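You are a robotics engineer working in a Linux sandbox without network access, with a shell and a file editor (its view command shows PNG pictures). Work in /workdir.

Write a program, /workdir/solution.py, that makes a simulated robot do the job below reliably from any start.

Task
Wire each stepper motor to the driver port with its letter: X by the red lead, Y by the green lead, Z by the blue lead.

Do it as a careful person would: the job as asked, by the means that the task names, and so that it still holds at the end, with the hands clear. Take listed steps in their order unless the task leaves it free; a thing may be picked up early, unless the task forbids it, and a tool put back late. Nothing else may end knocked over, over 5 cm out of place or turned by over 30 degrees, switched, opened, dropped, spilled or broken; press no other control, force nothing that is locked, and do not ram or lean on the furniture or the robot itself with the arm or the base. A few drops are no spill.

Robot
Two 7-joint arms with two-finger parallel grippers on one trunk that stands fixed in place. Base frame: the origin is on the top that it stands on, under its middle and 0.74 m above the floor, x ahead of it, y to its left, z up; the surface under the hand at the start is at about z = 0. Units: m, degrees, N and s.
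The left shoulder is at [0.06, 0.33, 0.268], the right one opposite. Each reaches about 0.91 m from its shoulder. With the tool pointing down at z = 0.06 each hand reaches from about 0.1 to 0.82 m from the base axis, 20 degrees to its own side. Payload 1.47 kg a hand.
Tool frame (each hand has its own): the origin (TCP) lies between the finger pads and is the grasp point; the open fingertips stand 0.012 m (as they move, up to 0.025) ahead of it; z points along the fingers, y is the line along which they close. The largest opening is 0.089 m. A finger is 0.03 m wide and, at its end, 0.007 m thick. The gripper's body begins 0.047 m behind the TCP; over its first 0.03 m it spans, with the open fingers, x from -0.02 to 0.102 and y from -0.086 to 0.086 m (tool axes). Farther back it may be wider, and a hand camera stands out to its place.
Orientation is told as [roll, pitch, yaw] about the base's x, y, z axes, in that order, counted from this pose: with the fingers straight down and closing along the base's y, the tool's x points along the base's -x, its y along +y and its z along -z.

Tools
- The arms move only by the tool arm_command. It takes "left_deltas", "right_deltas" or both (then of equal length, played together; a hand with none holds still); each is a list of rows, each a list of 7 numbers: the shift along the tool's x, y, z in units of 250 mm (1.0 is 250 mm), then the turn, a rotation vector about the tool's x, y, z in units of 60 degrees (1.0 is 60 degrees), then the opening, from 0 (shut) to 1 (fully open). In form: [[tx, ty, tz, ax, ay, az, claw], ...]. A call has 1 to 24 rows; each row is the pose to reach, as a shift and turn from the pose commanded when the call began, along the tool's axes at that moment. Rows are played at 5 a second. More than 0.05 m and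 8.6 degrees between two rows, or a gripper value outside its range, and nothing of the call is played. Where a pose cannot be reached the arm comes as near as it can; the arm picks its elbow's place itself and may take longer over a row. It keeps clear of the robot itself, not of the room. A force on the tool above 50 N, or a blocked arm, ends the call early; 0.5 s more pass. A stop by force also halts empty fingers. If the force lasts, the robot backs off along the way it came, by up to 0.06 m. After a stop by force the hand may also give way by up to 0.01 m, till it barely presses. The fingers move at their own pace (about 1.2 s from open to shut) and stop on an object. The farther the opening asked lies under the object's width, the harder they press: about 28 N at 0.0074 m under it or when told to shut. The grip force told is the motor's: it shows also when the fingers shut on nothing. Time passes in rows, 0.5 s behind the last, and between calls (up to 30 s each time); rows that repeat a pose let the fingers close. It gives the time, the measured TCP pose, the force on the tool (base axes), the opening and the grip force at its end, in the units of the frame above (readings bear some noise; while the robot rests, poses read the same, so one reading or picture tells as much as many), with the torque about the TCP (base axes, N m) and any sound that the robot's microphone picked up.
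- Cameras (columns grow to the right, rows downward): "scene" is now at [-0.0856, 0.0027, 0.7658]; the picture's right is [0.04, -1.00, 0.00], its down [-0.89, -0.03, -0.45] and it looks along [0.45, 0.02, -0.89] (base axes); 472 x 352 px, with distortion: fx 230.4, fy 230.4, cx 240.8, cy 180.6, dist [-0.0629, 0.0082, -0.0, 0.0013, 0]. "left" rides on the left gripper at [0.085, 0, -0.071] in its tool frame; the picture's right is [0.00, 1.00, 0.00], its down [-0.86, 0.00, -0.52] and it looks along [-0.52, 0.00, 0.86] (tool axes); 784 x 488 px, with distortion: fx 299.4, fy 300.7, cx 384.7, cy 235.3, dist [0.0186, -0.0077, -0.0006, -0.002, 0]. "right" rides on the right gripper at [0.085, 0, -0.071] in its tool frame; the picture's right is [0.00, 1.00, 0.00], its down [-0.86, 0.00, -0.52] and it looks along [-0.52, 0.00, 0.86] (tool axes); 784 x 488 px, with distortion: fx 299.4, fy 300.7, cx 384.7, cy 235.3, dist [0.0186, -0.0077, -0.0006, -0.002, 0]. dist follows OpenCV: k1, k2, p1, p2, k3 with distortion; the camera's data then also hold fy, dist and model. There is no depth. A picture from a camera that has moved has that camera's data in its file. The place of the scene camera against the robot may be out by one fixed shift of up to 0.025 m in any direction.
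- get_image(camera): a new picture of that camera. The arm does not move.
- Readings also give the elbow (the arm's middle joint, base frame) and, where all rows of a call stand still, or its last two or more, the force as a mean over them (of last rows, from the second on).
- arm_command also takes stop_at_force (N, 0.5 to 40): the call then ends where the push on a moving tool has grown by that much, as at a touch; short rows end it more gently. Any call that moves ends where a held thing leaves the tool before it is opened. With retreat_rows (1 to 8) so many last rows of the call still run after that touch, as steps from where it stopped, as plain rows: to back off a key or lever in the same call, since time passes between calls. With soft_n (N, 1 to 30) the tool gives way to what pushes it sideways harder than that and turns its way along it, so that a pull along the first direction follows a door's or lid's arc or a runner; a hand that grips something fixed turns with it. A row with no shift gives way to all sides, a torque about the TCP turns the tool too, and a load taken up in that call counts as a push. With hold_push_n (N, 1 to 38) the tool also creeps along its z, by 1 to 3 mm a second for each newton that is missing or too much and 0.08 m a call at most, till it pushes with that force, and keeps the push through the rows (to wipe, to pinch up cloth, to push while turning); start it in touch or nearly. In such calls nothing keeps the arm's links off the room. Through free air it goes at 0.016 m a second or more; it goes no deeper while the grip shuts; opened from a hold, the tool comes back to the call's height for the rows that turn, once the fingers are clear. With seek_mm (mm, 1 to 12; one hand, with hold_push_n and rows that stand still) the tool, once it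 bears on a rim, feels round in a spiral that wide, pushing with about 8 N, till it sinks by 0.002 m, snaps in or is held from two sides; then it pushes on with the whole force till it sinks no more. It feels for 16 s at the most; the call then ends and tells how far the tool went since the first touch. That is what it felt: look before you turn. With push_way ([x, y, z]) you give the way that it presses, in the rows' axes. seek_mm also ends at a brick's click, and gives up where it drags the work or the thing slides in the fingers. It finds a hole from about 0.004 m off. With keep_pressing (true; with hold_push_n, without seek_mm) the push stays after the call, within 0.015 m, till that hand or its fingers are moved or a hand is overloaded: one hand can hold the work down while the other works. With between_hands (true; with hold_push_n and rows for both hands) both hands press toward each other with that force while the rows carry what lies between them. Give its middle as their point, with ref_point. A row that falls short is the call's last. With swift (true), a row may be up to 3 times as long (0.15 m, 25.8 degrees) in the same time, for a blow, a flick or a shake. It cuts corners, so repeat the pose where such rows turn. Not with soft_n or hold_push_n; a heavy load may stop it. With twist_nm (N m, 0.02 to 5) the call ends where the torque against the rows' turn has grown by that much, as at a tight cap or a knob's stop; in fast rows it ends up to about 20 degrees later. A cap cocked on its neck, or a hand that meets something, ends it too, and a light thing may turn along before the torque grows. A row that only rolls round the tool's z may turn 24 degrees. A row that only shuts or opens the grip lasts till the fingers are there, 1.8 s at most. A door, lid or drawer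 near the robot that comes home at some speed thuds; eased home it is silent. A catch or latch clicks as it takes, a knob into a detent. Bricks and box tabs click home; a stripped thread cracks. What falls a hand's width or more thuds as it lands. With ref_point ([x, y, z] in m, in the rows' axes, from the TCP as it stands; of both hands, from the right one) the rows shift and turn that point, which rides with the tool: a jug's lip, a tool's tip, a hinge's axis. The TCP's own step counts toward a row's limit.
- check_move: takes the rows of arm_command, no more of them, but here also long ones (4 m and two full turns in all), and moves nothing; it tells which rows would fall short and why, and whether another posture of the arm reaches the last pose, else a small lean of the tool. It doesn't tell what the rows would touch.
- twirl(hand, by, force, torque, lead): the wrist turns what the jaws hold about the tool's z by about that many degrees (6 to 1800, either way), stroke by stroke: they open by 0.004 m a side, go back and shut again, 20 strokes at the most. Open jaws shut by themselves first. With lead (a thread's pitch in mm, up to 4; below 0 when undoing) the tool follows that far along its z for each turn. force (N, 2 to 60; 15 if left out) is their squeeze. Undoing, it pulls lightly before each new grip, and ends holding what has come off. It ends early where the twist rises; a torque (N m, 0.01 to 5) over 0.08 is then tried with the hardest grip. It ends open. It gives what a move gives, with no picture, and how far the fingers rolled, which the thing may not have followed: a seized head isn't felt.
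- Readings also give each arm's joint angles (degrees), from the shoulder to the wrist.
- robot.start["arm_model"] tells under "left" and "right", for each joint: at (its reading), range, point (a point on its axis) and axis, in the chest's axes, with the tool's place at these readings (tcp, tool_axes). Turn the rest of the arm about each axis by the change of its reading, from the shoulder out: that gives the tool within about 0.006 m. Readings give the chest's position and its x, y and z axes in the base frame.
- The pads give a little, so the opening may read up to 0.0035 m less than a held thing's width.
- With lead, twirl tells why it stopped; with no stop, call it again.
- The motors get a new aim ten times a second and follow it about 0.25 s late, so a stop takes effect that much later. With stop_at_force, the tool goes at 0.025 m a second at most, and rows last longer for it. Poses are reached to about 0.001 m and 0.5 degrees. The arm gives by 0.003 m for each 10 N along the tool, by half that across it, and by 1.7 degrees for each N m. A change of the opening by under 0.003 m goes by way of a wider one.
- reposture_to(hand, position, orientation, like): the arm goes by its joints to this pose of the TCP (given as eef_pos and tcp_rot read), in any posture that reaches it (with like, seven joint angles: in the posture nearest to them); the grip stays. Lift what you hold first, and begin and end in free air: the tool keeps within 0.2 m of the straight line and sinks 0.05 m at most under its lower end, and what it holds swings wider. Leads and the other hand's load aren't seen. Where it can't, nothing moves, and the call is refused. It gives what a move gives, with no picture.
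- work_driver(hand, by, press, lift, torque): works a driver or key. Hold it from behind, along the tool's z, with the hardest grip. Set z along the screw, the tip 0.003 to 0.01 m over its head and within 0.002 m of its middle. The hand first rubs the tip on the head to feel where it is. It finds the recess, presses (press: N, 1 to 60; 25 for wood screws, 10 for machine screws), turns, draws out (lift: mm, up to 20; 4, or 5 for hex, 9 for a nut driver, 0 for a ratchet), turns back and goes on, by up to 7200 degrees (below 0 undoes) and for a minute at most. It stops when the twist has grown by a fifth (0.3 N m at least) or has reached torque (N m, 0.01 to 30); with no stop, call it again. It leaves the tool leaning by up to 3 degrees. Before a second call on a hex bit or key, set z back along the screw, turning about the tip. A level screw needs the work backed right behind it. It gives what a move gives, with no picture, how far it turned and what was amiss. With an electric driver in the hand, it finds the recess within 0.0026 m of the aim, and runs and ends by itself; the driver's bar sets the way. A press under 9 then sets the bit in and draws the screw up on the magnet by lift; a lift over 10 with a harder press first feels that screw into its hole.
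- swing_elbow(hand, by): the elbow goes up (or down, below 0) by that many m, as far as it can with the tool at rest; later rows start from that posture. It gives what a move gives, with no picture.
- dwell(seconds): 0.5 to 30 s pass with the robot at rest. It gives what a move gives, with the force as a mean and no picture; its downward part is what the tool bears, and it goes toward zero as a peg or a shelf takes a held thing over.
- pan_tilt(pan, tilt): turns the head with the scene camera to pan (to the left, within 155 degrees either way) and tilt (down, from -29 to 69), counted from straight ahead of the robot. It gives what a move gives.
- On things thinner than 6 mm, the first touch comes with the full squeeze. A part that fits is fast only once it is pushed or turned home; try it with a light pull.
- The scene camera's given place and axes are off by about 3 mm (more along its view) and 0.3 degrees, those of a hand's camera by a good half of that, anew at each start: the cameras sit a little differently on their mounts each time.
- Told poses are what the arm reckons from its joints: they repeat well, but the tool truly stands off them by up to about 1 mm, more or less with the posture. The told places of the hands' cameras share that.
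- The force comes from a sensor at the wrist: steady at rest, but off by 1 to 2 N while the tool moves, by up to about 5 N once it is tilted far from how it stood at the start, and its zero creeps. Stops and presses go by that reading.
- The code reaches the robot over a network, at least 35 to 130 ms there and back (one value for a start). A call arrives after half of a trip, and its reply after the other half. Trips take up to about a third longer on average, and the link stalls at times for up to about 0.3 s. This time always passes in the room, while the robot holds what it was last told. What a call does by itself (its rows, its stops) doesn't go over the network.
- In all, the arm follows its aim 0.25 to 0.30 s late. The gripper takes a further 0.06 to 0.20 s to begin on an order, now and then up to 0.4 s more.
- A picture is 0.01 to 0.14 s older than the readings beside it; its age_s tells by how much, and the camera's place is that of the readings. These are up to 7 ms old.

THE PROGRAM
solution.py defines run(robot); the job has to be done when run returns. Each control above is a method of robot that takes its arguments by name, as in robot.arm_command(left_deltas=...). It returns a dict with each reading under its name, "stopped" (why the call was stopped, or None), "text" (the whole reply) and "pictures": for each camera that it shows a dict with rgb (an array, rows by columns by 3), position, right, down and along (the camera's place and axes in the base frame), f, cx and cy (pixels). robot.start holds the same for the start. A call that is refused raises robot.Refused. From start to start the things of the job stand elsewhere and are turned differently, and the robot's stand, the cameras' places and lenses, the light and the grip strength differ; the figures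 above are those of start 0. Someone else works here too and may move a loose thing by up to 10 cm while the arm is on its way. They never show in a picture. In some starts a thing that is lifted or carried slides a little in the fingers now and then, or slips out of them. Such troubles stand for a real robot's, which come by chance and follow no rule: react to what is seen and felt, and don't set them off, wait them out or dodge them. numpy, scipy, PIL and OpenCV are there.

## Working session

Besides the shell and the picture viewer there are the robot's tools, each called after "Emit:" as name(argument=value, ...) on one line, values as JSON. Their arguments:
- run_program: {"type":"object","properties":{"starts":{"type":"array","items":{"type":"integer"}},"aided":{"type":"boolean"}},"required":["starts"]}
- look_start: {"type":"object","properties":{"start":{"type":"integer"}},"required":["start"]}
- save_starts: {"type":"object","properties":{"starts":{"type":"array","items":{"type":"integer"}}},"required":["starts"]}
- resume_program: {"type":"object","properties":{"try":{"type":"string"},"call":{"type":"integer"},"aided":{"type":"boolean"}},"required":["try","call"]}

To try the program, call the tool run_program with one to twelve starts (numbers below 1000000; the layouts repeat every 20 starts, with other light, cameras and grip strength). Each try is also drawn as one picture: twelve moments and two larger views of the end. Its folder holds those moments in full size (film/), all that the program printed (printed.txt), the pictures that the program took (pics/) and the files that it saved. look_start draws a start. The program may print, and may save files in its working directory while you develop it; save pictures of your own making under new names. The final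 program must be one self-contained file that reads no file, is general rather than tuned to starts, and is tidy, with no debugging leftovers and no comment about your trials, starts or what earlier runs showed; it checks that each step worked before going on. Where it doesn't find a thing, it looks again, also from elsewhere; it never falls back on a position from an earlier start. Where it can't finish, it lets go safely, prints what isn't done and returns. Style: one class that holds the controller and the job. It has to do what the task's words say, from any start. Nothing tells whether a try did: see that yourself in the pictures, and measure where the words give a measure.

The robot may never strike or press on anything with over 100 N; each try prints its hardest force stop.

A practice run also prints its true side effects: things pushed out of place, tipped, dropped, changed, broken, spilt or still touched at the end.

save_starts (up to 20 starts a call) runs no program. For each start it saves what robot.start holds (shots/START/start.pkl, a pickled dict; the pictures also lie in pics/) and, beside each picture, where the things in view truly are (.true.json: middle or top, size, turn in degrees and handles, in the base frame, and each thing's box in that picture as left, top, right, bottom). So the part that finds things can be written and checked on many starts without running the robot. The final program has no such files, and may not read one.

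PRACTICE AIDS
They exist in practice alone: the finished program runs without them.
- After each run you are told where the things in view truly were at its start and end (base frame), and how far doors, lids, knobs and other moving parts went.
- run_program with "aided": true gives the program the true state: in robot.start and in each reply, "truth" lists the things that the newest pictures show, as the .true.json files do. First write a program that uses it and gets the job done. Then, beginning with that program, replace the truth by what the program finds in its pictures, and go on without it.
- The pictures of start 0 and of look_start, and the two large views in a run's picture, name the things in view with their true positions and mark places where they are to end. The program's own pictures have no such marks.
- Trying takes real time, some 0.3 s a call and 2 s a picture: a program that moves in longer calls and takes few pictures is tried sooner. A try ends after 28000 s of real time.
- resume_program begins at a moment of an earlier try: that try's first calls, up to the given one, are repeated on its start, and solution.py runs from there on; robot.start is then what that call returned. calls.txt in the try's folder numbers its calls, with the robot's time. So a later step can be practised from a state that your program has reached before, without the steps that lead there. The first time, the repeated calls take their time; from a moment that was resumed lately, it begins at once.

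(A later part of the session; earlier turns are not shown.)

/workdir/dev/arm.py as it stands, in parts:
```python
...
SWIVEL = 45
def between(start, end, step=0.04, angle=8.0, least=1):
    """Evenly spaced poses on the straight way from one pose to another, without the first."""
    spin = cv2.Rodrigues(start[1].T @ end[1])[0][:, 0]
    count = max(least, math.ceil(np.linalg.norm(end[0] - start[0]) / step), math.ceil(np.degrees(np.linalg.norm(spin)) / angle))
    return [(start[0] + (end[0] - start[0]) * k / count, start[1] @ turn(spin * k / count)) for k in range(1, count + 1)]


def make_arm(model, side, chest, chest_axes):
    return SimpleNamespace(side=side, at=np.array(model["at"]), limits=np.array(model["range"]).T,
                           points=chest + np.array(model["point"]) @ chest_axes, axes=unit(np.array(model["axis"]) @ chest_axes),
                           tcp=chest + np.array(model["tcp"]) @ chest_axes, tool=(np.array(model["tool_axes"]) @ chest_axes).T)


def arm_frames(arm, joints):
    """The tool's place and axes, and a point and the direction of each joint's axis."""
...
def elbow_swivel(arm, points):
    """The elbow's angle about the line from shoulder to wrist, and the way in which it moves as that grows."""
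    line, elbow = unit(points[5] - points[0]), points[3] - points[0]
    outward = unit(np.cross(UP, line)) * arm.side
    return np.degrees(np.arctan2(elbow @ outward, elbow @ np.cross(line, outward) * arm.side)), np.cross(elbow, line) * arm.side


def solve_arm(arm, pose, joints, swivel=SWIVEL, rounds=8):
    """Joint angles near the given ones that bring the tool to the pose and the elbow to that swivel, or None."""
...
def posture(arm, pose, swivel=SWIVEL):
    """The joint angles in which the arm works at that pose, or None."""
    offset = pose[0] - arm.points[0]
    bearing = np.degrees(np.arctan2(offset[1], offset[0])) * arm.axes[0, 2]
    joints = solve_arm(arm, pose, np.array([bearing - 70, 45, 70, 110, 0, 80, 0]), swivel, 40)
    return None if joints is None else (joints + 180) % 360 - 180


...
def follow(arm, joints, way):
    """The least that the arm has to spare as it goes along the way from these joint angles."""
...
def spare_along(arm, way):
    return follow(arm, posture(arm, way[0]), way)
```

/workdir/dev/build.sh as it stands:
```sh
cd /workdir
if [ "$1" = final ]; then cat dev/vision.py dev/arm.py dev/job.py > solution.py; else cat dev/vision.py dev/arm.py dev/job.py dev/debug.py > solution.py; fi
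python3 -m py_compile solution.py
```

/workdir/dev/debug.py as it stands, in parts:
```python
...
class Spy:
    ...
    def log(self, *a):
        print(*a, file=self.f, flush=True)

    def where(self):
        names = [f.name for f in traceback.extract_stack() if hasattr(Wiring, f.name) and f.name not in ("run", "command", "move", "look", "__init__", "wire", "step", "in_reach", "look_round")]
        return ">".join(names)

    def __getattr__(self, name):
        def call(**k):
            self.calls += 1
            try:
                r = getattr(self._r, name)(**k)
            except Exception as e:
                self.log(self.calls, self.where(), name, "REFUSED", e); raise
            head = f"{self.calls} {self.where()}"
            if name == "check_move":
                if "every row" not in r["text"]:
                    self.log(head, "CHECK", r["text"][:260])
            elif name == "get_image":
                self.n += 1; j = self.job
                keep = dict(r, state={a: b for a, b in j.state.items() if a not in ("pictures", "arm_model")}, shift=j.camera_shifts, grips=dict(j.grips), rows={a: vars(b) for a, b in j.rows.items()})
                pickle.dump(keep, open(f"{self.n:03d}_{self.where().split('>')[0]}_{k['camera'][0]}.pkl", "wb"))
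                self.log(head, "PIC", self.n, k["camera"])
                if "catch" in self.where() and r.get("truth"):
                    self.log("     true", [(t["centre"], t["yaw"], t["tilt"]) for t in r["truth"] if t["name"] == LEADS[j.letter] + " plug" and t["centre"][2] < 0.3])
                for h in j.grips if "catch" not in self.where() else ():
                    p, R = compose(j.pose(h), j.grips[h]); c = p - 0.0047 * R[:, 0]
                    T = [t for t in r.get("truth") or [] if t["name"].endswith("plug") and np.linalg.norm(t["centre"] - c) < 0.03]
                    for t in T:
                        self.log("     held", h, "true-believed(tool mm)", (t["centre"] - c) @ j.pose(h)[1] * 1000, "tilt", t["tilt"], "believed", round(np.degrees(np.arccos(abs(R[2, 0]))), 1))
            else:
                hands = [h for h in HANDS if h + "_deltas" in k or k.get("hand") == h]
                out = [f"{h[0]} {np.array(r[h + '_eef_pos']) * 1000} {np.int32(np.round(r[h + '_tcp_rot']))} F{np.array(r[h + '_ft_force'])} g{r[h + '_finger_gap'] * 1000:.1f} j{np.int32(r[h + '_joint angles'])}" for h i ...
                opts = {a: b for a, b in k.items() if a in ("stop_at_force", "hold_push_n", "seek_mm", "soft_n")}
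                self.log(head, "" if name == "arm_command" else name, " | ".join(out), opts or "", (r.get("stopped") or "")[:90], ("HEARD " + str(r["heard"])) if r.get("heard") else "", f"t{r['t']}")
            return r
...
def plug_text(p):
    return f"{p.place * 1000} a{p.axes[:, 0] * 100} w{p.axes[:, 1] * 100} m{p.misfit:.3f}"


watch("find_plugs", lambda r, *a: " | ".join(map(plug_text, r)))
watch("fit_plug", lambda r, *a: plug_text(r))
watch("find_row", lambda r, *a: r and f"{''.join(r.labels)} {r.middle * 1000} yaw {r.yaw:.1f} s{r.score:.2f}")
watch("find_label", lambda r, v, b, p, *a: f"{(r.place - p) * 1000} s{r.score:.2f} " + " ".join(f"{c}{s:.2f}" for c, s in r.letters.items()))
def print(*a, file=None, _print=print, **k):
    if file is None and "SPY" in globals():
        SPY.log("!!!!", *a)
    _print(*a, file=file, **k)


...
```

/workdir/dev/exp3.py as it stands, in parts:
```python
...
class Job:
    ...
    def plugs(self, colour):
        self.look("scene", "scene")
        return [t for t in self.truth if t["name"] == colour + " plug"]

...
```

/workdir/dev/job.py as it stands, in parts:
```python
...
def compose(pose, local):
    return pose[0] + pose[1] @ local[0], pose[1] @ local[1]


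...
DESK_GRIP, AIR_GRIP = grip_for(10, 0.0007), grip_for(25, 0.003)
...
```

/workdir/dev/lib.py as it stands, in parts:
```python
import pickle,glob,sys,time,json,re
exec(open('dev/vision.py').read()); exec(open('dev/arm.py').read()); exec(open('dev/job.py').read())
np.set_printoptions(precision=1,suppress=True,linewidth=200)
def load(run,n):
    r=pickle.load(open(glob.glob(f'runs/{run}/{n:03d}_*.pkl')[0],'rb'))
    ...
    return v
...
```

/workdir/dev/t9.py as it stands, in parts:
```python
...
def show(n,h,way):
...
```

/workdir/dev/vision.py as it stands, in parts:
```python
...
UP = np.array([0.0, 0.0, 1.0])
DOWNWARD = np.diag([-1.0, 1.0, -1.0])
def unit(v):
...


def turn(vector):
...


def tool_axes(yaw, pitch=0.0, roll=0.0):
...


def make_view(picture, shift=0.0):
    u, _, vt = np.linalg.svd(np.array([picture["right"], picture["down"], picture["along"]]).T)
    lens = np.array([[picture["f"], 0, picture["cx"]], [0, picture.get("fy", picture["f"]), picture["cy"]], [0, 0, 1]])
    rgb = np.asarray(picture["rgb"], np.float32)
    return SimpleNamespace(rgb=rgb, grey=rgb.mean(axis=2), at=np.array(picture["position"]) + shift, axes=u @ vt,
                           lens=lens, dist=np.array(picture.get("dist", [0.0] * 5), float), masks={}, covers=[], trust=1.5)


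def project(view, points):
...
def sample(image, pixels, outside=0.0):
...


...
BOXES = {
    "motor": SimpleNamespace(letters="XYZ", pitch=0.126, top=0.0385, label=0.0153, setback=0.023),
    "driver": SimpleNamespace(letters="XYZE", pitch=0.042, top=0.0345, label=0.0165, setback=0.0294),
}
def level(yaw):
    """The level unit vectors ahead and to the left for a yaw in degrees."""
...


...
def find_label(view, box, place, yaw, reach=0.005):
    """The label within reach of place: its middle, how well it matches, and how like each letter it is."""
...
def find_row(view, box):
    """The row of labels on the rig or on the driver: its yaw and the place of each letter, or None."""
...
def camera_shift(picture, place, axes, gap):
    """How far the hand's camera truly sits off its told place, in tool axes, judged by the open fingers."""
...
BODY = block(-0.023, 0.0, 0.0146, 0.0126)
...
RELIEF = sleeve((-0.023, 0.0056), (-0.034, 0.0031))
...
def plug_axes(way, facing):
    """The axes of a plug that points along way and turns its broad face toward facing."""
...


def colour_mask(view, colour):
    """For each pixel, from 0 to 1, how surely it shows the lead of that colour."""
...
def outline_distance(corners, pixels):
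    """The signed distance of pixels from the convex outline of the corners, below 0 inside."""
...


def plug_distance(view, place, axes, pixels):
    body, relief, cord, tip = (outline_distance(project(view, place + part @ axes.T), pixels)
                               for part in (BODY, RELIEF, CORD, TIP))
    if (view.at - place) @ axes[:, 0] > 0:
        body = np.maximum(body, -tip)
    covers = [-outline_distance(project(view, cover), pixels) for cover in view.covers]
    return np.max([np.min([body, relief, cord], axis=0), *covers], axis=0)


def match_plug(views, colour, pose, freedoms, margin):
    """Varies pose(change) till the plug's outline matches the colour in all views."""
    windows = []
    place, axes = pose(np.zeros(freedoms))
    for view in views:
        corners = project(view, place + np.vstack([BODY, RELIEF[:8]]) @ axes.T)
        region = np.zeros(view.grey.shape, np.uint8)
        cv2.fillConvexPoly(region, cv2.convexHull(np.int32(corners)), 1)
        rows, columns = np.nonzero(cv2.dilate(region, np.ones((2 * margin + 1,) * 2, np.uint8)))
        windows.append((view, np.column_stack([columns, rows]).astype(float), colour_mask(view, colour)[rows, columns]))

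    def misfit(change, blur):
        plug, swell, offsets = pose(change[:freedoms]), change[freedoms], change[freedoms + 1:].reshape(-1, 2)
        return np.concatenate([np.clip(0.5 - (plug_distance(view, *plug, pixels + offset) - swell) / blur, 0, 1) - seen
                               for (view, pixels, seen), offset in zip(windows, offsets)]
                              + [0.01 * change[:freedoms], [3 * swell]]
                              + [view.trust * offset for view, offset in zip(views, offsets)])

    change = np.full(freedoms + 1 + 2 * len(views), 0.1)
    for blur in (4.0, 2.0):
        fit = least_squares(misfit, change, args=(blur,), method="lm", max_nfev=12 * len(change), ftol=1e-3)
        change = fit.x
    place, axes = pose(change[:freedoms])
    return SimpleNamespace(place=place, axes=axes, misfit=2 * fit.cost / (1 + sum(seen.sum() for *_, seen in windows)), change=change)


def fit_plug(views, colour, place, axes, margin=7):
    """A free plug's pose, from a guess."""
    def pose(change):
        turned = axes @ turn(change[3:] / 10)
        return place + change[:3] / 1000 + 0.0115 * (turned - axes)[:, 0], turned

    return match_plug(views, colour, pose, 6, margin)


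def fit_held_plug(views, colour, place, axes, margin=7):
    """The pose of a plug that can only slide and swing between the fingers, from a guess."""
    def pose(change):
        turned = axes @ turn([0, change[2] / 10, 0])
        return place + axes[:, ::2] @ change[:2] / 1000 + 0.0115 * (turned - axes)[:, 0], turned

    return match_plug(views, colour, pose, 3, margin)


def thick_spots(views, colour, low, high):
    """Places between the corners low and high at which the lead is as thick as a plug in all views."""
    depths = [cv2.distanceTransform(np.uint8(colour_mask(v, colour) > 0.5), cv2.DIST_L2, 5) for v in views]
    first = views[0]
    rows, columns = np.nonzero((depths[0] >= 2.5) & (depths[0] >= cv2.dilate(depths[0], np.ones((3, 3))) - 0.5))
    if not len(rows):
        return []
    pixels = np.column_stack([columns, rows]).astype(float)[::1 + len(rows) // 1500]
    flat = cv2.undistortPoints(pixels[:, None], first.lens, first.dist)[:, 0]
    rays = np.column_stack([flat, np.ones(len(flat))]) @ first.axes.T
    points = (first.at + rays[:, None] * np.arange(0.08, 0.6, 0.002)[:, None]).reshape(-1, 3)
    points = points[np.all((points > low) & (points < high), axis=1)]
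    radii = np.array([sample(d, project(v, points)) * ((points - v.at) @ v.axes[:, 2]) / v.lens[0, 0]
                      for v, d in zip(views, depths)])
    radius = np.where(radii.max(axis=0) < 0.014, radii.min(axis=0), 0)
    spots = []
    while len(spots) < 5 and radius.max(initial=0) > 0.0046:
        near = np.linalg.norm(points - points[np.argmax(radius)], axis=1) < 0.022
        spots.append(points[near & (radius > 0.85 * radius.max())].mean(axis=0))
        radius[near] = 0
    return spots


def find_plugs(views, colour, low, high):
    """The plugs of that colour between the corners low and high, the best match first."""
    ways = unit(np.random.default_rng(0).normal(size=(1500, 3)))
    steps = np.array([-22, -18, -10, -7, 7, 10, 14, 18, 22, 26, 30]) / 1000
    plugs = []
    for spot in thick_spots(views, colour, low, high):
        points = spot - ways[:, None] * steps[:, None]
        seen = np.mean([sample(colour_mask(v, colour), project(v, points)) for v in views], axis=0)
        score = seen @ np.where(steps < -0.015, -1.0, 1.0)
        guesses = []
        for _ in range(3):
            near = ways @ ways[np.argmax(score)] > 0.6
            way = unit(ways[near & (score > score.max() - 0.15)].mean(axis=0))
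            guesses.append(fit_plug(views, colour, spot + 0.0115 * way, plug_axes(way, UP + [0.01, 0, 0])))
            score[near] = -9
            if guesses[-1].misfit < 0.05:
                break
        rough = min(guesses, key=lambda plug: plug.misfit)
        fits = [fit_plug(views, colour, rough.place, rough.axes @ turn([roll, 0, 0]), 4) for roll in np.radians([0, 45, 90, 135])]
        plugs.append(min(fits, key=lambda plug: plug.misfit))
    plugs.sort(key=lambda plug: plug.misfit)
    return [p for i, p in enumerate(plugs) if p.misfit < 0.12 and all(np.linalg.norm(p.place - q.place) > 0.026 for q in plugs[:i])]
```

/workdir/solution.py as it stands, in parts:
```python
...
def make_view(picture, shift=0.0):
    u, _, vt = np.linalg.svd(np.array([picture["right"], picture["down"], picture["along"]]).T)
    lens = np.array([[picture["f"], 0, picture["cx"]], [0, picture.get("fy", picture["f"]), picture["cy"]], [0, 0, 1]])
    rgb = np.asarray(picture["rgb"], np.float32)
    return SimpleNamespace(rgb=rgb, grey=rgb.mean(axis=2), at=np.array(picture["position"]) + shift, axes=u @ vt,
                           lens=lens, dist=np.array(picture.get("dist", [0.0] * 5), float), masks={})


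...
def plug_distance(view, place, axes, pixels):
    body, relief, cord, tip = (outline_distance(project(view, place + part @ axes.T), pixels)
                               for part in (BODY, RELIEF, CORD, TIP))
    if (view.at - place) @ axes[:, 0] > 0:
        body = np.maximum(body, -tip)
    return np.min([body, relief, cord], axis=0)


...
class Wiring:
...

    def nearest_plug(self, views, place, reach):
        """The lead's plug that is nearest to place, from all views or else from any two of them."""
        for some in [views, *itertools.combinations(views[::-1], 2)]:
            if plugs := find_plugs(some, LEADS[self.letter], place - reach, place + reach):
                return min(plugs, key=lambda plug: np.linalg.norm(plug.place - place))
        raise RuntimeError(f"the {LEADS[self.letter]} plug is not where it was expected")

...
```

```bash
cd /workdir; python3 - <<'EOF'
s=open('dev/vision.py').read()
old=s[s.index('def match_plug('):s.index('def thick_spots(')]
new='''def fit_plug(views, colour, place, axes, margin=7):
    """Shifts and turns a plug till its outline matches the colour in all views."""
    windows = []
    for view in views:
        corners = project(view, place + np.vstack([BODY, RELIEF[:8]]) @ axes.T)
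        region = np.zeros(view.grey.shape, np.uint8)
        cv2.fillConvexPoly(region, cv2.convexHull(np.int32(corners)), 1)
        rows, columns = np.nonzero(cv2.dilate(region, np.ones((2 * margin + 1,) * 2, np.uint8)))
        windows.append((view, np.column_stack([columns, rows]).astype(float), colour_mask(view, colour)[rows, columns]))
    middle = place - 0.0115 * axes[:, 0]

    def pose(change):
        turned = axes @ turn(change[3:6] / 10)
        return middle + change[:3] / 1000 + 0.0115 * turned[:, 0], turned

    def misfit(change, blur):
        swell, offsets = change[6], change[7:].reshape(-1, 2)
        return np.concatenate([np.clip(0.5 - (plug_distance(view, *pose(change), pixels + offset) - swell) / blur, 0, 1) - seen
                               for (view, pixels, seen), offset in zip(windows, offsets)]
                              + [0.01 * change[:6], [3 * swell], 1.5 * offsets.ravel()])

    change = np.full(7 + 2 * len(views), 0.1)
    for blur in (4.0, 2.0):
        fit = least_squares(misfit, change, args=(blur,), method="lm", max_nfev=12 * len(change), ftol=1e-3)
        change = fit.x
    place, axes = pose(change)
    return SimpleNamespace(place=place, axes=axes, misfit=2 * fit.cost / (1 + sum(seen.sum() for *_, seen in windows)))


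def held_plug_shift(view, colour, place, axes):
    """How far a held plug's back face shows beyond its expected place, toward the fingertips; None if it doesn't show."""
    steps = np.arange(-0.02, 0.016, 0.0001)
    lines = [[(-0.023, side, -0.0063 - step) for step in steps] for side in (-0.0055, 0.0055)]
    seen = sample(colour_mask(view, colour), project(view, place + np.array(lines) @ axes.T)).min(axis=0)
    edge = np.convolve(seen, np.repeat([-1 / 60, 0, 1 / 60], [60, 1, 60]), "same")
    return steps[np.argmax(edge)] if edge.max() > 0.7 else None


'''
s=s.replace(old,new)
s=s.replace('''    covers = [-outline_distance(project(view, cover), pixels) for cover in view.covers]
    return np.max([np.min([body, relief, cord], axis=0), *covers], axis=0)
''','''    return np.min([body, relief, cord], axis=0)
''')
s=s.replace('float), masks={}, covers=[], trust=1.5)','float), masks={})')
open('dev/vision.py','w').write(s)
EOF
cat > dev/t21.py <<'EOF'
exec(open('dev/lib.py').read())
print(AIR_GRIP[0]*1000,AIR_GRIP[1]*10)
for run in sorted(glob.glob('runs/018_*')):
    run=run[5:]; L=open(f'runs/{run}/log.txt').read()
    ns=[int(n) for n in re.findall(r'approach PIC (\d+) right',L)]; seen=set()
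    for n in ns:
        V={'right':load(run,n),'left':load(run,n+1)}; r=V['right'].r
        for h,g in r['grips'].items():
            key=(h,tuple(np.round(g[0],5)))
            if key in seen: continue
            seen.add(key)
            pose=r['poses'][h]; p,R=compose(pose,g); gap=r['state'][h+'_finger_gap']
            T=min((t for t in r['truth'] if t['name'].endswith('plug')),key=lambda t:np.linalg.norm(t['centre']-p)); col=T['name'].split()[0]
            if abs(g[1][0,0])>0.95: continue
            e=(T['centre']-(p-0.0047*R[:,0]))@R*1000
            s=held_plug_shift(V[h],col,p,R)
            print(run,n,h,col,'true-believed in plug axes',e,'tilt',T['tilt'],'shift',s and round(s*1000,1), 'z.toolz',round(g[1][2,2],2))
EOF
python3 dev/t21.py
```

```text
[-19.    0.   23.7] [[-9.1  0.  -4.2]
 [ 0.  10.   0. ]
 [ 4.2  0.  -9.1]]
018_start100 20 right green true-believed in plug axes [-1.3 -0.7  0.9] tilt 0 shift -0.8 z.toolz -0.91
018_start101 11 right blue true-believed in plug axes [-0.7 -0.1 -1.2] tilt 0 shift -0.6 z.toolz -0.91
018_start101 29 left green true-believed in plug axes [-1.8 -0.3  2.4] tilt 1 shift -2.0 z.toolz -0.9
018_start102 16 right blue true-believed in plug axes [-0.5 -0.1 -1.3] tilt 0 shift -0.4 z.toolz -0.91
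018_start102 24 right blue true-believed in plug axes [-0.9  0.2  0. ] tilt 1 shift -1.1 z.toolz -0.91
018_start102 45 left green true-believed in plug axes [-2.4 -0.2 -0.5] tilt 0 shift 1.0 z.toolz -0.91
018_start103 11 right blue true-believed in plug axes [ 1.7  0.1 -1.2] tilt 0 shift -1.1 z.toolz -0.91
018_start104 11 left blue true-believed in plug axes [-0.1  0.   2.1] tilt 2 shift -1.5 z.toolz -0.91
018_start105 11 left blue true-believed in plug axes [-2.8 -0.3 -0. ] tilt 1 shift 0.8 z.toolz -0.91
018_start106 11 left blue true-believed in plug axes [-0.6  0.3  1.4] tilt 1 shift -1.3 z.toolz -0.91
018_start107 11 right blue true-believed in plug axes [ 0.3 -0.4  2. ] tilt 0 shift -2.2 z.toolz -0.91
018_start108 13 right blue true-believed in plug axes [ 0.9 -0.4  0.1] tilt 0 shift -0.7 z.toolz -0.91
018_start108 24 right blue true-believed in plug axes [ 0.4 -0.3  0.5] tilt 2 shift -1.0 z.toolz -0.91
018_start108 42 right green true-believed in plug axes [ 1.5  0.  -0.9] tilt 1 shift -0.9 z.toolz -0.91
018_start108 60 right red true-believed in plug axes [ 0.4  0.4 -0.6] tilt 1 shift -0.7 z.toolz -0.91
018_start109 13 right blue true-believed in plug axes [-2.5  0.9 -0.2] tilt 1 shift -0.1 z.toolz -0.91
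018_start109 31 left green true-believed in plug axes [ 0.5 -0.3 -0.8] tilt 1 shift -0.9 z.toolz -0.91
018_start110 11 right blue true-believed in plug axes [ 0.9  0.  -0.3] tilt 2 shift -1.7 z.toolz -0.91
018_start111 11 left blue true-believed in plug axes [ 1.  -0.4 -0.5] tilt 1 shift -0.2 z.toolz -0.91
```

```bash
cd /workdir; sed -i 's/side, -0.0063 - step)/side, -0.0056 - step)/' dev/vision.py; cat > dev/job.py <<'EOF'


HANDS = {"right": -1, "left": 1}
LEADS = {"X": "red", "Y": "green", "Z": "blue"}
DESK = (np.array([0.05, -0.45, -0.005]), np.array([0.58, 0.52, 0.09]))
AJAR, LOOSE = 0.36, 0.29
PATIENCE = 8
# The hands' working poses: x, y of the left hand, y of the right hand, z, yaw toward the hand's own side, pitch.
STATIONS = {"lookout": (0.41, 0.20, -0.10, 0.31, 10, 31), "aside": (0.38, 0.52, -0.45, 0.38, 50, 10),
            "watch": (0.46, 0.08, -0.08, 0.23, 50, 65), "catch": (0.393, -0.025, 0.025, 0.173, 50, 65),
            "release": (0.43, 0.04, -0.04, 0.26, 50, 65),
            "wide": (0.40, 0.22, -0.18, 0.42, 65, 40), "pair": (0.42, 0.14, -0.06, 0.25, 45, 65)}
# A plug's pose in the tool frame when it is held ready to go in: the fingers lean to its metal tip and leave that free.
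GRIP = np.array([-0.019, 0.0, 0.0237]), plug_axes(np.array([-0.9063, 0.0, 0.4226]), np.array([-0.4226, 0.0, -0.9063]))
AIR_VIEWS = (0.08, 0.065), (0.08, -0.065), (0.05,)


def other(hand):
    return "left" if hand == "right" else "right"


def placed(x, y, z, yaw, pitch):
    return np.array([x, y, z]), tool_axes(yaw, pitch)


def station(hand, name):
    x, left, right, z, yaw, pitch = STATIONS[name]
    return placed(x, left if hand == "left" else right, z, HANDS[hand] * yaw, pitch)


def shifted(pose, by):
    return pose[0] + by, pose[1]


def backed(pose, by, across=0.0, under=0.0):
    return shifted(pose, pose[1] @ [-under, across, -by])


def compose(pose, local):
    return pose[0] + pose[1] @ local[0], pose[1] @ local[1]


def inverse(pose):
    return -pose[1].T @ pose[0], pose[1].T


def middle_of(plug):
    return plug[0] - 0.0115 * plug[1][:, 0]


def catch_spot(hand):
    return compose(station(hand, "catch"), GRIP)[0]


def hanging(hand, grip, yaw):
    """A pose from which the lead's lower plug hangs where the other hand can catch it."""
    axes = tool_axes(HANDS[hand] * yaw, 45 if grip[1][0, 0] > 0 else 10)
    outward = -axes @ grip[1][:, 0]
    bend = np.arccos(-outward[2])
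    arc = 0.045 * ((1 - np.cos(bend)) * unit(outward * [1, 1, 0]) + (bend - np.sin(bend)) * UP)
    return catch_spot(other(hand)) - (axes @ grip[0] + 0.034 * outward + arc - 0.4 * UP), axes


def ways_up(hand, grip):
    """The two ways round by which the wrist can turn to the hanging pose."""
    return [[hanging(hand, grip, yaw), hanging(hand, grip, 130)] for yaw in (80, 190)]


def desk_grasp(plug, near):
    """The pose in which to take a plug that lies, with the tool's x the way round that is nearer to near."""
    way = plug[1][:, 0] * np.sign(plug[1][:, 0] @ near)
    place = middle_of(plug)
    return placed(*place[:2], max(place[2], 0.0065) + 0.0215, np.degrees(np.arctan2(-way[1], -way[0])), 0)


def air_grasp(hand, plug):
    """The pose in which to take a hanging plug, kept near the hand's easy pose, and how far it would stray."""
    ideal, easy = compose(plug, inverse(GRIP))[1], station(hand, "catch")[1]
    stray = np.degrees(np.arccos(np.clip(ideal[:, 2] @ easy[:, 2], -1, 1)))
    back = turn(unit(np.cross(ideal[:, 2], easy[:, 2]) + 1e-9) * np.radians(max(stray - 32, 0)))
    return compose((middle_of(plug) + 0.0115 * back @ plug[1][:, 0], back @ plug[1]), inverse(GRIP)), stray


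def lattice(low, high, step=0.012):
    return np.array(list(itertools.product(*(np.linspace(a, b, 2 + int((b - a) / step)) for a, b in zip(low, high)))))


HAND_POINTS = np.vstack([lattice((-0.015, -0.023, 0.0), (0.015, 0.023, 0.0252)),
                         lattice((-0.015, -0.04, -0.02), (0.015, 0.04, 0.0)),
                         lattice((-0.022, -0.06, -0.07), (0.022, 0.06, -0.035)),
                         lattice((-0.035, -0.05, -0.14), (0.035, 0.05, -0.08)),
                         lattice((0.075, -0.015, -0.095), (0.105, 0.015, -0.06))])


class Wiring:
    """Takes each lead by both plugs, one in each hand, and seats them in the ports with its letter."""

    def __init__(self, robot):
        self.robot, self.state = robot, robot.start
        chest = np.array(self.state["chest position"]), np.array(self.state["chest axes"])
        self.arms = {hand: make_arm(self.state["arm_model"][hand], side, *chest) for hand, side in HANDS.items()}
        self.camera_shifts = {hand: camera_shift(self.state["pictures"][hand], *self.pose(hand), self.gap(hand))[0]
                              for hand in HANDS}
        self.openings = dict.fromkeys(HANDS, 1.0)
        self.grips = {}
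        self.ready = set()
        self.rows = {}
        self.seated = set()
        self.letter = None
        self.setbacks = 0
        self.misses = Counter()

    # Controller

    def pose(self, hand):
        roll, pitch, yaw = self.state[hand + "_tcp_rot"]
        return np.array(self.state[hand + "_eef_pos"]), tool_axes(yaw, pitch, roll)

    def gap(self, hand):
        return self.state[hand + "_finger_gap"]

    def joints(self, hand):
        return np.array(self.state[hand + "_joint angles"])

    def deltas(self, ways):
        def row(hand, pose):
            shift, spin = compose(inverse(self.pose(hand)), pose)
            return [*(shift / 0.25).tolist(), *(Rotation.from_matrix(spin).as_rotvec(degrees=True) / 60).tolist(),
                    self.openings[hand]]

        return {hand + "_deltas": [row(hand, pose) for pose in way] for hand, way in ways.items()}

    def take(self, reply):
        """Takes over the readings of a reply and checks that the plugs are still held."""
        self.state = reply
        self.ready = {hand for hand in self.ready if 0.014 < self.gap(hand) < 0.0165}
        if lost := [hand for hand in self.grips if self.gap(hand) < 0.002]:
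            self.grips = {hand: grip for hand, grip in self.grips.items() if hand not in lost}
            raise RuntimeError("a plug slipped out of the fingers")

    def command(self, ways, **options):
        self.take(self.robot.arm_command(**self.deltas(ways), **options))

    def move(self, targets, step=0.035, **options):
        """Moves the hands together, each straight to its pose; False if a touch ended the move."""
        count = max(len(between(self.pose(hand), pose, step)) for hand, pose in targets.items())
        ways = {hand: between(self.pose(hand), pose, step, least=count) for hand, pose in targets.items()}
        for rows in np.array_split(range(count), math.ceil(count / (24 if options else 10))):
            part = {hand: [way[row] for row in rows] for hand, way in ways.items()}
            if "every row is in reach" not in self.robot.check_move(**self.deltas(part))["text"]:
                raise RuntimeError("a pose is out of reach")
            self.command(part, **options)
            if self.state["stopped"] and options:
                return False
            if self.state["stopped"]:
                raise RuntimeError("a move was stopped")
            for hand in targets:
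                self.mind_elbow(hand)
        return True

    def drift(self, hand):
        arm = self.arms[hand]
        return abs(elbow_swivel(arm, arm_frames(arm, self.joints(hand))[2])[0] - SWIVEL)

    def mind_elbow(self, hand):
        """Swings an elbow that has drifted back to its place, while the hand is in free air."""
        arm, joints = self.arms[hand], self.joints(hand)
        goal = solve_arm(arm, self.pose(hand), joints, rounds=20)
        if goal is not None and self.drift(hand) > 10 and self.pose(hand)[0][2] > 0.07:
            rise = arm_frames(arm, goal)[2][3, 2] - arm_frames(arm, joints)[2][3, 2]
            with contextlib.suppress(self.robot.Refused):
                self.take(self.robot.swing_elbow(hand=hand, by=float(rise)))

    def spare(self, hand, way):
        return follow(self.arms[hand], self.joints(hand), [self.pose(hand)] + way)

    def travel(self, hand, way):
        """Brings the hand to the way's first pose, in a posture that can follow the rest."""
        arm = self.arms[hand]
        if self.drift(hand) > 30 or self.spare(hand, way) < min(8, spare_along(arm, way) - 2):
            angles = Rotation.from_matrix(way[0][1] @ DOWNWARD).as_euler("xyz", degrees=True)
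            for swivel in (SWIVEL, SWIVEL - 15, SWIVEL + 15):
                if (joints := posture(arm, way[0], swivel)) is not None:
                    with contextlib.suppress(self.robot.Refused):
                        self.take(self.robot.reposture_to(hand=hand, position=way[0][0].tolist(),
                                                          orientation=angles.tolist(), like=joints.tolist()))
                        break
        self.move({hand: way[0]})

    def withdraw(self, hand):
        """Draws a hand that is down among the things back along its fingers."""
        if self.pose(hand)[0][2] < 0.14:
            self.move({hand: shifted(backed(self.pose(hand), 0.1), 0.04 * UP)}, 0.02)

    def set_fingers(self, hand, opening):
        self.openings[hand] = opening
        self.command({hand: [self.pose(hand)] * 2})

    def close_on(self, hand, plug):
        """Shuts the fingers and notes how the plug sits between them."""
        self.set_fingers(hand, 0.0)
        if self.gap(hand) < 0.009:
            self.open_and_back_off(hand, AJAR)
            raise RuntimeError("the fingers missed the plug")
        place, axes = compose(inverse(self.pose(hand)), plug)
        way = unit(axes[:, 0] * [1, 0, 1])
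        self.grips[hand] = middle_of((place, axes)) * [1, 0, 1] + 0.0115 * way, plug_axes(way, np.cross(way, [0, 1, 0]))

    def open_and_back_off(self, hand, opening):
        self.grips.pop(hand, None)
        self.ready.discard(hand)
        self.set_fingers(hand, opening)
        self.move({hand: backed(self.pose(hand), 0.05)}, 0.015)

    def look(self, hand):
        picture = self.robot.get_image(camera=hand)["pictures"][hand]
        return make_view(picture, self.pose(hand)[1] @ self.camera_shifts[hand])

    def look_round(self, hand, pose, *offsets):
        """Views from beside and behind a pose of the tool."""
        views = []
        for offset in offsets:
            self.move({hand: backed(pose, *offset)}, 0.03)
            views.append(self.look(hand))
        return views

    # Finding things

    def note_rows(self, views):
        """Notes where the rows of ports are, and tells which of them were seen."""
        seen = set()
        for kind, box in BOXES.items():
            rows = [row for view in views if (row := find_row(view, box))
                    and list(row.labels) == list(self.rows.get(kind, row).labels)]
            if rows:
                self.rows[kind] = max(rows, key=lambda row: row.score)
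                seen.add(kind)
        return seen

    def survey(self):
        """Looks down on the work with both hands, from another place after each setback."""
        for hand, side in HANDS.items():
            offset = [(0, 0, 0), (0.03, 0.06 * side, 0), (-0.03, 0.02 * side, 0.05)][self.setbacks % 3]
            self.travel(hand, [shifted(station(hand, "lookout"), offset)])
        views = [self.look(hand) for hand in HANDS]
        self.note_rows(views)
        if len(self.rows) < len(BOXES):
            raise RuntimeError("the labels are not in sight")
        return views

    def seat(self, letter, kind):
        """The pose of a plug that is home in that port."""
        row = self.rows[kind]
        ahead = level(row.yaw)[0]
        return row.labels[letter] - BOXES[kind].setback * ahead + 0.002 * UP, plug_axes(-UP, ahead)

    def clearance(self, pose):
        """How far a hand at that pose stays from the rig, the driver and the seated plugs."""
        blocks = [(self.rows["driver"], (-0.0215, 0.0), (0.034, 0.088, 0.034)),
                  (self.rows["motor"], (-0.0143, -0.027), (0.032, 0.19, 0.039))]
        blocks = [(row.middle, row.yaw, offset, half) for row, offset, half in blocks]
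        blocks += [(label, self.rows["motor"].yaw, (-0.0143, -0.052), (0.021, 0.021, 0.072))
                   for label in self.rows["motor"].labels.values()]
        blocks += [(self.seat(*port)[0], self.rows[port[1]].yaw, (0.0, 0.0), (0.007, 0.008, 0.072)) for port in self.seated]
        points = pose[0] + HAND_POINTS @ pose[1].T
        distances = []
        for middle, yaw, offset, half in blocks:
            local = np.column_stack([(points - middle) @ np.transpose(level(yaw)) - offset, points[:, 2]])
            distances.append(np.min(np.max(np.abs(local) - half, axis=1)))
        return min(distances)

    def nearest_plug(self, views, place, reach):
        """The pose of the lead's plug that is nearest to place, from all views or else from any two of them."""
        for some in [views, *itertools.combinations(views[::-1], 2)]:
            if plugs := find_plugs(some, LEADS[self.letter], place - reach, place + reach):
                return min(plugs, key=lambda plug: np.linalg.norm(plug[0] - place))
        raise RuntimeError(f"the {LEADS[self.letter]} plug is not where it was expected")

    # Taking a lead

    def pick(self, views):
        """Picks one plug of the loose lead off the desk and lifts it."""
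        options = []
        for plug, hand, sign in itertools.product(find_plugs(views, LEADS[self.letter], *DESK)[:2], HANDS, (1, -1)):
            grasp = desk_grasp(plug, sign * plug[1][:, 0])
            way = [shifted(grasp, 0.28 * UP), grasp, shifted(grasp, 0.32 * UP)]
            room = self.clearance(grasp)
            for onward in ways_up(hand, compose(inverse(grasp), plug)) + [[]] if room > 0.002 else ():
                if (spare := spare_along(self.arms[hand], way + onward)) > 0:
                    score = min(spare, 20) / (1 if onward else 6) + 4 * sign + 600 * min(room, 0.025)
                    options.append((score, hand, plug, way + onward))
        if not options:
            raise RuntimeError(f"no {LEADS[self.letter]} plug lies free")
        _, hand, plug, way = max(options, key=lambda option: option[0])
        self.travel(other(hand), [station(other(hand), "aside")])
        self.openings[hand] = AJAR
        self.travel(hand, way)
        grasp = way[1]
        inward = np.sign(grasp[1][:, 1] @ ([0.45, 0.07, 0.0] - grasp[0]))
        views = self.look_round(hand, grasp, (0.12, 0.09 * inward, 0.03), (0.12, -0.04 * inward, 0.03), (0.05,))
        plug = self.nearest_plug(views, middle_of(plug), 0.025)
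        grasp = desk_grasp(plug, grasp[1][:, 0])
        self.move({hand: shifted(grasp, 0.018 * UP)}, 0.015)
        self.move({hand: grasp}, 0.004, stop_at_force=6)
        self.close_on(hand, plug)
        self.move({hand: way[2]}, 0.025)

    def hang(self, hand):
        """Lifts the held plug till the rest of the lead hangs free."""
        way = max(ways_up(hand, self.grips[hand]), key=lambda way: self.spare(hand, way))
        if self.pose(hand)[0][2] < 0.24:
            self.move({hand: shifted(self.pose(hand), 0.12 * UP)}, 0.025)
        if self.pose(hand)[0][2] < 0.44:
            self.travel(other(hand), [station(other(hand), "aside")])
            self.travel(hand, way)
        self.move({hand: way[1]}, 0.025)

    def present(self, hand, plug):
        """Turns and shifts the holding hand till the hanging plug shows this hand a broad face."""
        holder, options = other(hand), []
        spot = catch_spot(hand)
        spot[2] = np.clip(plug[0][2], spot[2] - 0.01, spot[2] + 0.02)
        for spin, sign in itertools.product(range(-100, 101, 10), (1, -1)):
            change = turn(np.radians(spin) * UP)
            motion = spot - change @ plug[0], change
            hold, offered = compose(motion, self.pose(holder)), compose(motion, (plug[0], plug[1] * [1, sign, sign]))
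            grasp, stray = air_grasp(hand, offered)
            if stray < 70:
                way = [backed(grasp, *offset) for offset in AIR_VIEWS] + [grasp]
                spare = min(self.spare(holder, [hold]), self.spare(hand, way))
                options.append((3 * min(spare, 15) - stray - abs(spin) / 10, hold, offered))
        if not options:
            raise RuntimeError("the plug hangs too far askew")
        _, hold, offered = max(options, key=lambda option: option[0])
        self.move({holder: hold}, 0.015)
        self.take(self.robot.dwell(seconds=2))
        return offered

    def catch(self, hand):
        """Lets the lead hang from the other hand and takes its lower plug, ready to go in."""
        holder, watch = other(hand), station(hand, "watch")
        self.openings[hand] = AJAR
        self.hang(holder)
        self.travel(hand, [shifted(watch, [0.0, 0.1 * HANDS[hand], 0.05]), watch, station(hand, "catch"), station(hand, "pair")])
        views = self.look_round(hand, watch, (0.0, 0.06), (0.0, -0.06))
        plug = self.nearest_plug(views, catch_spot(hand), np.array([0.15, 0.15, 0.1]))
        self.move({hand: watch}, 0.025)
        offered = self.present(hand, plug)
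        views = self.look_round(hand, air_grasp(hand, offered)[0], *AIR_VIEWS)
        place, axes = self.nearest_plug(views, middle_of(offered), 0.03)
        facing = max(np.vstack([axes.T[1:], -axes.T[1:]]), key=lambda face: face @ offered[1][:, 2])
        plug = place, plug_axes(axes[:, 0], facing)
        grasp = air_grasp(hand, plug)[0]
        self.move({hand: backed(grasp, 0.03)}, 0.02)
        self.move({hand: grasp}, 0.01)
        self.close_on(hand, plug)
        if not 0.014 < self.gap(hand) < 0.0165:
            self.open_and_back_off(hand, AJAR)
            raise RuntimeError("the hanging plug would not sit in the fingers")
        self.ready.add(hand)
        self.move({holder: shifted(hanging(holder, self.grips[holder], 90), -0.02 * UP),
                   hand: shifted(station(hand, "catch"), 0.02 * UP)}, 0.02)
        self.move({holder: station(holder, "wide"), hand: station(hand, "pair")}, 0.025)
        self.move({holder: station(holder, "pair")}, 0.025)

    def let_hang(self, hand):
        """Lets go of this hand's plug once it hangs from the other hand."""
        holder = other(hand)
        self.move({each: station(each, "pair") for each in HANDS}, 0.025)
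        self.move({holder: station(holder, "wide")}, 0.025)
        self.move({hand: station(hand, "release"), holder: hanging(holder, self.grips[holder], 80)}, 0.025)
        self.open_and_back_off(hand, 0.6)

    # Plugging in

    def waiting(self, hand, y, yaw):
        return placed(self.rows["driver"].middle[0] + 0.055, y, 0.15, yaw * HANDS[hand], 65)

    def way_in(self, hand, kind, grip):
        """The tool's poses before the driver, above the port and with the plug home."""
        home = compose(self.seat(self.letter, kind), inverse(grip))
        anchor = self.seat(self.letter, "motor")[0][1]
        y = np.clip(home[0][1] + 0.02 * HANDS[hand], anchor - 0.16, anchor + 0.16)
        return [self.waiting(hand, y, 25), shifted(home, 0.055 * UP), home]

    def approach(self, hand, kind, grip):
        """Brings the hand before the driver with the other one beside it; True if they see the row of the port."""
        before = self.way_in(hand, kind, grip)[0]
        self.move({hand: before, other(hand): self.waiting(other(hand), before[0][1] - 0.19 * HANDS[hand], 40)}, 0.025)
        views = {each: self.look(each) for each in HANDS}
        seen = self.note_rows(views.values())
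        for each in list(self.ready):
            self.check_grip(each, views[each])
        return kind in seen

    def check_grip(self, hand, view):
        """Corrects for a plug that has slid a little in the fingers; one that slid far must be taken anew."""
        place, axes = self.grips[hand]
        shift = held_plug_shift(view, LEADS[self.letter], *compose(self.pose(hand), (place, axes)))
        if shift is None or abs(shift) > 0.005:
            self.ready.remove(hand)
            raise RuntimeError("a plug sits badly in the fingers")
        self.grips[hand] = place - shift * axes[:, 2], axes

    def sight_label(self, view, kind, row_seen):
        """Takes the port's place from its label at close range, or from the row as just seen if the label is covered."""
        row = self.rows[kind]
        label = find_label(view, BOXES[kind], row.labels[self.letter], row.yaw, 0.008)
        if label.score > 0.7 and max(label.letters, key=label.letters.get) == self.letter:
            row.labels[self.letter] = label.place
        elif label.score > 0.85 or not row_seen:
            raise RuntimeError(f"the {kind}'s {self.letter} label is not where it was")

    def push_home(self, hand, home, side):
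        """Lowers the plug, from the side if a cord may lie in the way, and presses it in; True once it snaps."""
        if not self.move({hand: shifted(home, side + 0.022 * UP)}, 0.005, stop_at_force=8):
            return False
        if np.any(side):
            self.move({hand: shifted(home, side + 0.0145 * UP)}, 0.002, stop_at_force=5)
            self.move({hand: shifted(home, 0.0145 * UP)}, 0.002, stop_at_force=8)
        self.move({hand: shifted(home, -0.002 * UP)}, 0.002, stop_at_force=5)
        for feel in ({}, {"seek_mm": 4}):
            if self.state.get("heard") != "snap" and self.pose(hand)[0][2] < home[0][2] + 0.015:
                self.command({hand: [self.pose(hand)] * 8}, hold_push_n=16, push_way=(-UP @ home[1]).tolist(), **feel)
        return self.state.get("heard") == "snap"

    def insert(self, hand, kind):
        """Seats the hand's plug in the port with its letter and lets go."""
        port = self.letter, kind
        row_seen = self.approach(hand, kind, self.grips[hand])
        before, above, home = self.way_in(hand, kind, self.grips[hand])
        self.move({hand: above}, 0.02)
        view = self.look(hand)
        self.check_grip(hand, view)
        self.sight_label(view, kind, row_seen)
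        home = self.way_in(hand, kind, self.grips[hand])[-1]
        side = np.dot([(0, 0), (0.014, 0.014), (0.014, -0.01)][self.misses[port] % 3], level(self.rows[kind].yaw))
        if not self.push_home(hand, home, side):
            self.misses[port] += 1
            self.move({hand: shifted(self.pose(hand), 0.04 * UP)}, 0.01)
            raise RuntimeError("the plug did not snap home")
        self.seated.add(port)
        self.setbacks = 0
        self.open_and_back_off(hand, LOOSE)
        self.move({hand: shifted(before, 0.03 * UP)}, 0.025)

    def unplug(self, kind):
        """Takes the lead's seated plug out again, to get at its other one."""
        free = [hand for hand in HANDS if hand not in self.grips]
        hand = max(free, key=lambda hand: spare_along(self.arms[hand], self.way_in(hand, kind, GRIP)))
        for each in free:
            self.openings[each] = LOOSE
            self.travel(each, [station(each, "pair")])
        row_seen = self.approach(hand, kind, GRIP)
        self.move({hand: backed(self.way_in(hand, kind, GRIP)[-1], 0.045)}, 0.02)
        self.sight_label(self.look(hand), kind, row_seen)
        before, above, home = self.way_in(hand, kind, GRIP)
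        self.move({hand: home}, 0.005, stop_at_force=6)
        self.close_on(hand, self.seat(self.letter, kind))
        self.move({hand: shifted(home, 0.02 * UP)}, 0.002)
        self.seated.remove((self.letter, kind))
        self.ready.add(hand)
        self.move({hand: above}, 0.01)
        self.move({hand: before}, 0.02)

    # The job

    def next_lead(self, letters, views):
        """The lead that lies over the driver if there is one, else the one with the shortest span."""
        row = self.rows["driver"]
        ahead, left = level(row.yaw)
        top = row.middle + lattice((-0.05, -0.08, 0.003), (0.005, 0.08, 0.02), 0.004) @ np.array([ahead, left, UP])

        def urgency(letter):
            seen = np.min([sample(colour_mask(view, LEADS[letter]), project(view, top)) for view in views], axis=0)
            span = np.linalg.norm(self.seat(letter, "motor")[0] - self.seat(letter, "driver")[0])
            return float(np.sum(seen > 0.5) > 8) - span

        return max(letters, key=urgency)

    def step(self):
        """Does the next thing that the state of the work calls for; False once nothing is left."""
        done = [kind for kind in BOXES if (self.letter, kind) in self.seated]
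        if len(done) == 1 and self.ready:
            self.insert(*self.ready, *(set(BOXES) - set(done)))
        elif len(done) == 1:
            self.unplug(*done)
        elif len(self.ready) == 2:
            span = self.seat(self.letter, "motor")[0] - self.seat(self.letter, "driver")[0]
            self.insert("left" if span[1] > 0 else "right", "motor")
        elif len(self.grips) == 2:
            self.let_hang(next(hand for hand in HANDS if hand not in self.ready))
        elif self.grips:
            self.catch(other(*self.grips))
        else:
            views = self.survey()
            letters = [letter for letter in LEADS if any((letter, kind) not in self.seated for kind in BOXES)]
            if not letters:
                return False
            self.letter = self.next_lead(letters, views)
            self.pick(views)
        return True

    def run(self):
        while self.setbacks < PATIENCE:
            try:
                for hand in HANDS:
                    self.withdraw(hand)
                if not self.step():
                    return
            except (RuntimeError, self.robot.Refused) as setback:
                self.setbacks += 1
                print(f"Setback: {setback}.")


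def run(robot):
    Wiring(robot).run()
EOF
python3 - <<'EOF'
s=open('/workdir/dev/vision.py').read()
s=s.replace('''    return [p for i, p in enumerate(plugs) if p.misfit < 0.12 and all(np.linalg.norm(p.place - q.place) > 0.026 for q in plugs[:i])]''','''    return [(plug.place, plug.axes) for i, plug in enumerate(plugs)
            if plug.misfit < limit and all(np.linalg.norm(plug.place - better.place) > 0.026 for better in plugs[:i])]''')
s=s.replace('''def find_plugs(views, colour, low, high):
    """The plugs of that colour''','''def find_plugs(views, colour, low, high, limit=0.12):
    """The poses of the plugs of that colour''')
open('/workdir/dev/vision.py','w').write(s)
s=open('/workdir/dev/debug.py').read()
s=s.replace('''watch("find_plugs", lambda r, *a: " | ".join(map(plug_text, r)))
watch("fit_plug", lambda r, *a: plug_text(r))
''','''FITS = []
_fit_plug = fit_plug


def fit_plug(*a):
    FITS.append(_fit_plug(*a)); return FITS[-1]


def found_text(r, *a):
    t = " | ".join(plug_text(next(f for f in FITS if f.place is p[0])) for p in r) or f"none; best {min([f.misfit for f in FITS], default=9):.3f}"
    FITS.clear(); return t


watch("find_plugs", found_text)
watch("held_plug_shift", lambda r, *a: r and round(r * 1000, 1))
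''')
s=s.replace('''"in_reach", "look_round")''','''"take", "look_round")''')
s=s.replace('''j{np.int32(r[h + '_joint angles'])}"''','''j{np.int32(r[h + '_joint angles'])} s{elbow_swivel(self.job.arms[h], arm_frames(self.job.arms[h], np.array(r[h + '_joint angles']))[2])[0]:.0f}"''')
s=s.replace('''for h in j.grips if "catch" not in self.where() else ():''','''for h in j.grips:''')
open('/workdir/dev/debug.py','w').write(s)
s=open('/workdir/dev/job.py').read()
s=s.replace('''    def nearest_plug(self, views, place, reach):''','''    def nearest_plug(self, views, place, reach, limit=0.12):''')
s=s.replace('place - reach, place + reach):','place - reach, place + reach, limit):')
s=s.replace('middle_of(offered), 0.03)','middle_of(offered), 0.03, 0.07)')
open('/workdir/dev/job.py','w').write(s)
EOF
cat > dev/t11.py <<'EOF'
exec(open('dev/lib.py').read())
from types import SimpleNamespace as N
np.set_printoptions(precision=0)
W=Wiring(N(start=pickle.load(open('shots/0/start.pkl','rb'))))
for h,s in HANDS.items():
    A=W.arms[h]
    print(h,spare_along(A,[station(h,'pair'),station(h,'wide'),hanging(h,GRIP,80),hanging(h,GRIP,130),hanging(h,GRIP,90),station(h,'wide')]),spare_along(A,[station(h,n) for n in ('pair','release','watch','catch','aside')]))
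for st in range(20):
    T=json.load(open(f'shots/{st}/pics/000_scene.true.json'))['things']; out=[]
    for col in ('red','green','blue'):
        for t in [t for t in T if t['name']==col+' plug'][:1]:
            hd=(t['yaw']+270)%360-180; plug=(np.array(t['centre'])+.0047*level(hd)[0],plug_axes(level(hd)[0],UP)); o=''
            for h in HANDS:
              o+=f' {h[0]}'
              for sign in (1,-1):
                g=desk_grasp(plug,sign*plug[1][:,0])
                way=[shifted(g,.28*UP),g,shifted(g,.32*UP)]
                o+=f' {max(spare_along(W.arms[h],way+on) for on in ways_up(h,compose(inverse(g),plug))):2.0f}'
            out.append(f"{col[0]}{hd:4.0f} {g[0][:2]*100}{o}")
    print(st,' | '.join(out))
EOF
python3 dev/t11.py; sh dev/build.sh
```

```text
right 29.120409311466148 36.51179048850155
left 29.094966302081758 34.31292268620686
0 r  29 [ 38. -23.] r 28 12 l  0  0 | g -86 [34. -4.] r  0 25 l 28  0 | b -11 [38. 36.] r  0  0 l 27  7
1 r -14 [ 42. -23.] r 28 26 l  0  0 | g -70 [36. -9.] r 21 25 l 28  3 | b -28 [38. 37.] r  0  0 l 28  0
2 r -27 [ 30. -19.] r 19 19 l 28 26 | g -96 [42.  7.] r  0 26 l 28 13 | b -20 [43. 30.] r  0  0 l 28  7
3 r -18 [ 38. -10.] r 28 26 l 28 26 | g -74 [45. -1.] r 24 26 l 28  0 | b -28 [45. 32.] r  0  0 l 28  0
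4 r -36 [ 32. -20.] r 22 22 l 28 26 | g -70 [45. -0.] r 27 26 l 28  0 | b  26 [37. 30.] r  0  0 l 25 25
5 r  13 [ 35. -16.] r 28 26 l 28 26 | g -57 [44. -7.] r 28 26 l 28  6 | b  32 [36. 26.] r  0  0 l 26 26
6 r  -1 [ 30. -18.] r 19 19 l 28 26 | g-115 [43. -6.] r  0 26 l 28 26 | b   2 [41. 27.] r  0  0 l 28 25
7 r -12 [ 42. -14.] r 28 26 l 28 26 | g -58 [43. -3.] r 28 26 l 28  6 | b  23 [39. 34.] r  0  0 l 26 26
8 r  33 [ 35. -11.] r 28 26 l 28 26 | g-115 [47.  9.] r  0 26 l 28 26 | b  -3 [41. 31.] r  0  0 l 28 23
9 r -12 [ 30. -24.] r 16 16 l 17 17 | g-112 [46. -3.] r  0 26 l 28 26 | b  23 [43. 32.] r  0  0 l 28 26
10 r -24 [ 42. -19.] r 28 25 l  0  0 | g -65 [46.  9.] r 28 26 l 28  0 | b  32 [35. 34.] r  0  0 l 22 22
11 r  15 [ 43. -12.] r 28 26 l 28 26 | g -87 [44. -3.] r 10 26 l 28  2 | b  10 [36. 25.] r  0  0 l 25 25
12 r   6 [ 34. -16.] r 28 25 l 28 26 | g -87 [44.  6.] r  8 26 l 28  6 | b -22 [45. 28.] r  0  0 l 28  8
13 r   8 [ 31. -15.] r 26 25 l 28 26 | g-101 [42. -3.] r  0 26 l 28 13 | b -19 [45. 26.] r  0  0 l 28 14
14 r  37 [ 36. -22.] r 27  6 l  7  7 | g -59 [37. -6.] r 28 26 l 28 12 | b  21 [41. 30.] r  0  0 l 28 26
15 r -17 [ 35. -16.] r 28 25 l 28 26 | g-105 [ 34. -10.] r  0 26 l 28  6 | b  20 [38. 32.] r  0  0 l 25 26
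16 r -31 [ 39. -23.] r 28 26 l  0  0 | g-125 [ 41. -12.] r  0 26 l 28 26 | b  18 [36. 34.] r  0  0 l 24 24
17 r   6 [ 34. -11.] r 28 26 l 28 26 | g -56 [44.  3.] r 28 26 l 28  3 | b  31 [39. 30.] r  0  0 l 27 26
18 r  26 [ 39. -10.] r 28 26 l 28 26 | g -67 [42.  5.] r 25 26 l 28  0 | b  13 [37. 28.] r  0  0 l 26 26
19 r  19 [ 43. -14.] r 28 26 l 27 26 | g -73 [38. -6.] r 18 26 l 28  0 | b  16 [42. 37.] r  0  0 l 28 26
```

```bash
cd /workdir; sh dev/build.sh; wc -l solution.py; grep -n "def desk_grasp" -A6 solution.py; ls runs | tail -3
```

```text
1013 solution.py
466:def desk_grasp(plug, near):
467-    """The pose in which to take a plug that lies, with the tool's x the way round that is nearer to near."""
468-    way = plug[1][:, 0] * np.sign(plug[1][:, 0] @ near)
469-    place = middle_of(plug)
470-    return placed(*place[:2], max(place[2], 0.0065) + 0.0215, np.degrees(np.arctan2(-way[1], -way[0])), 0)
471-
472-
018_start109
018_start110
018_start111
```

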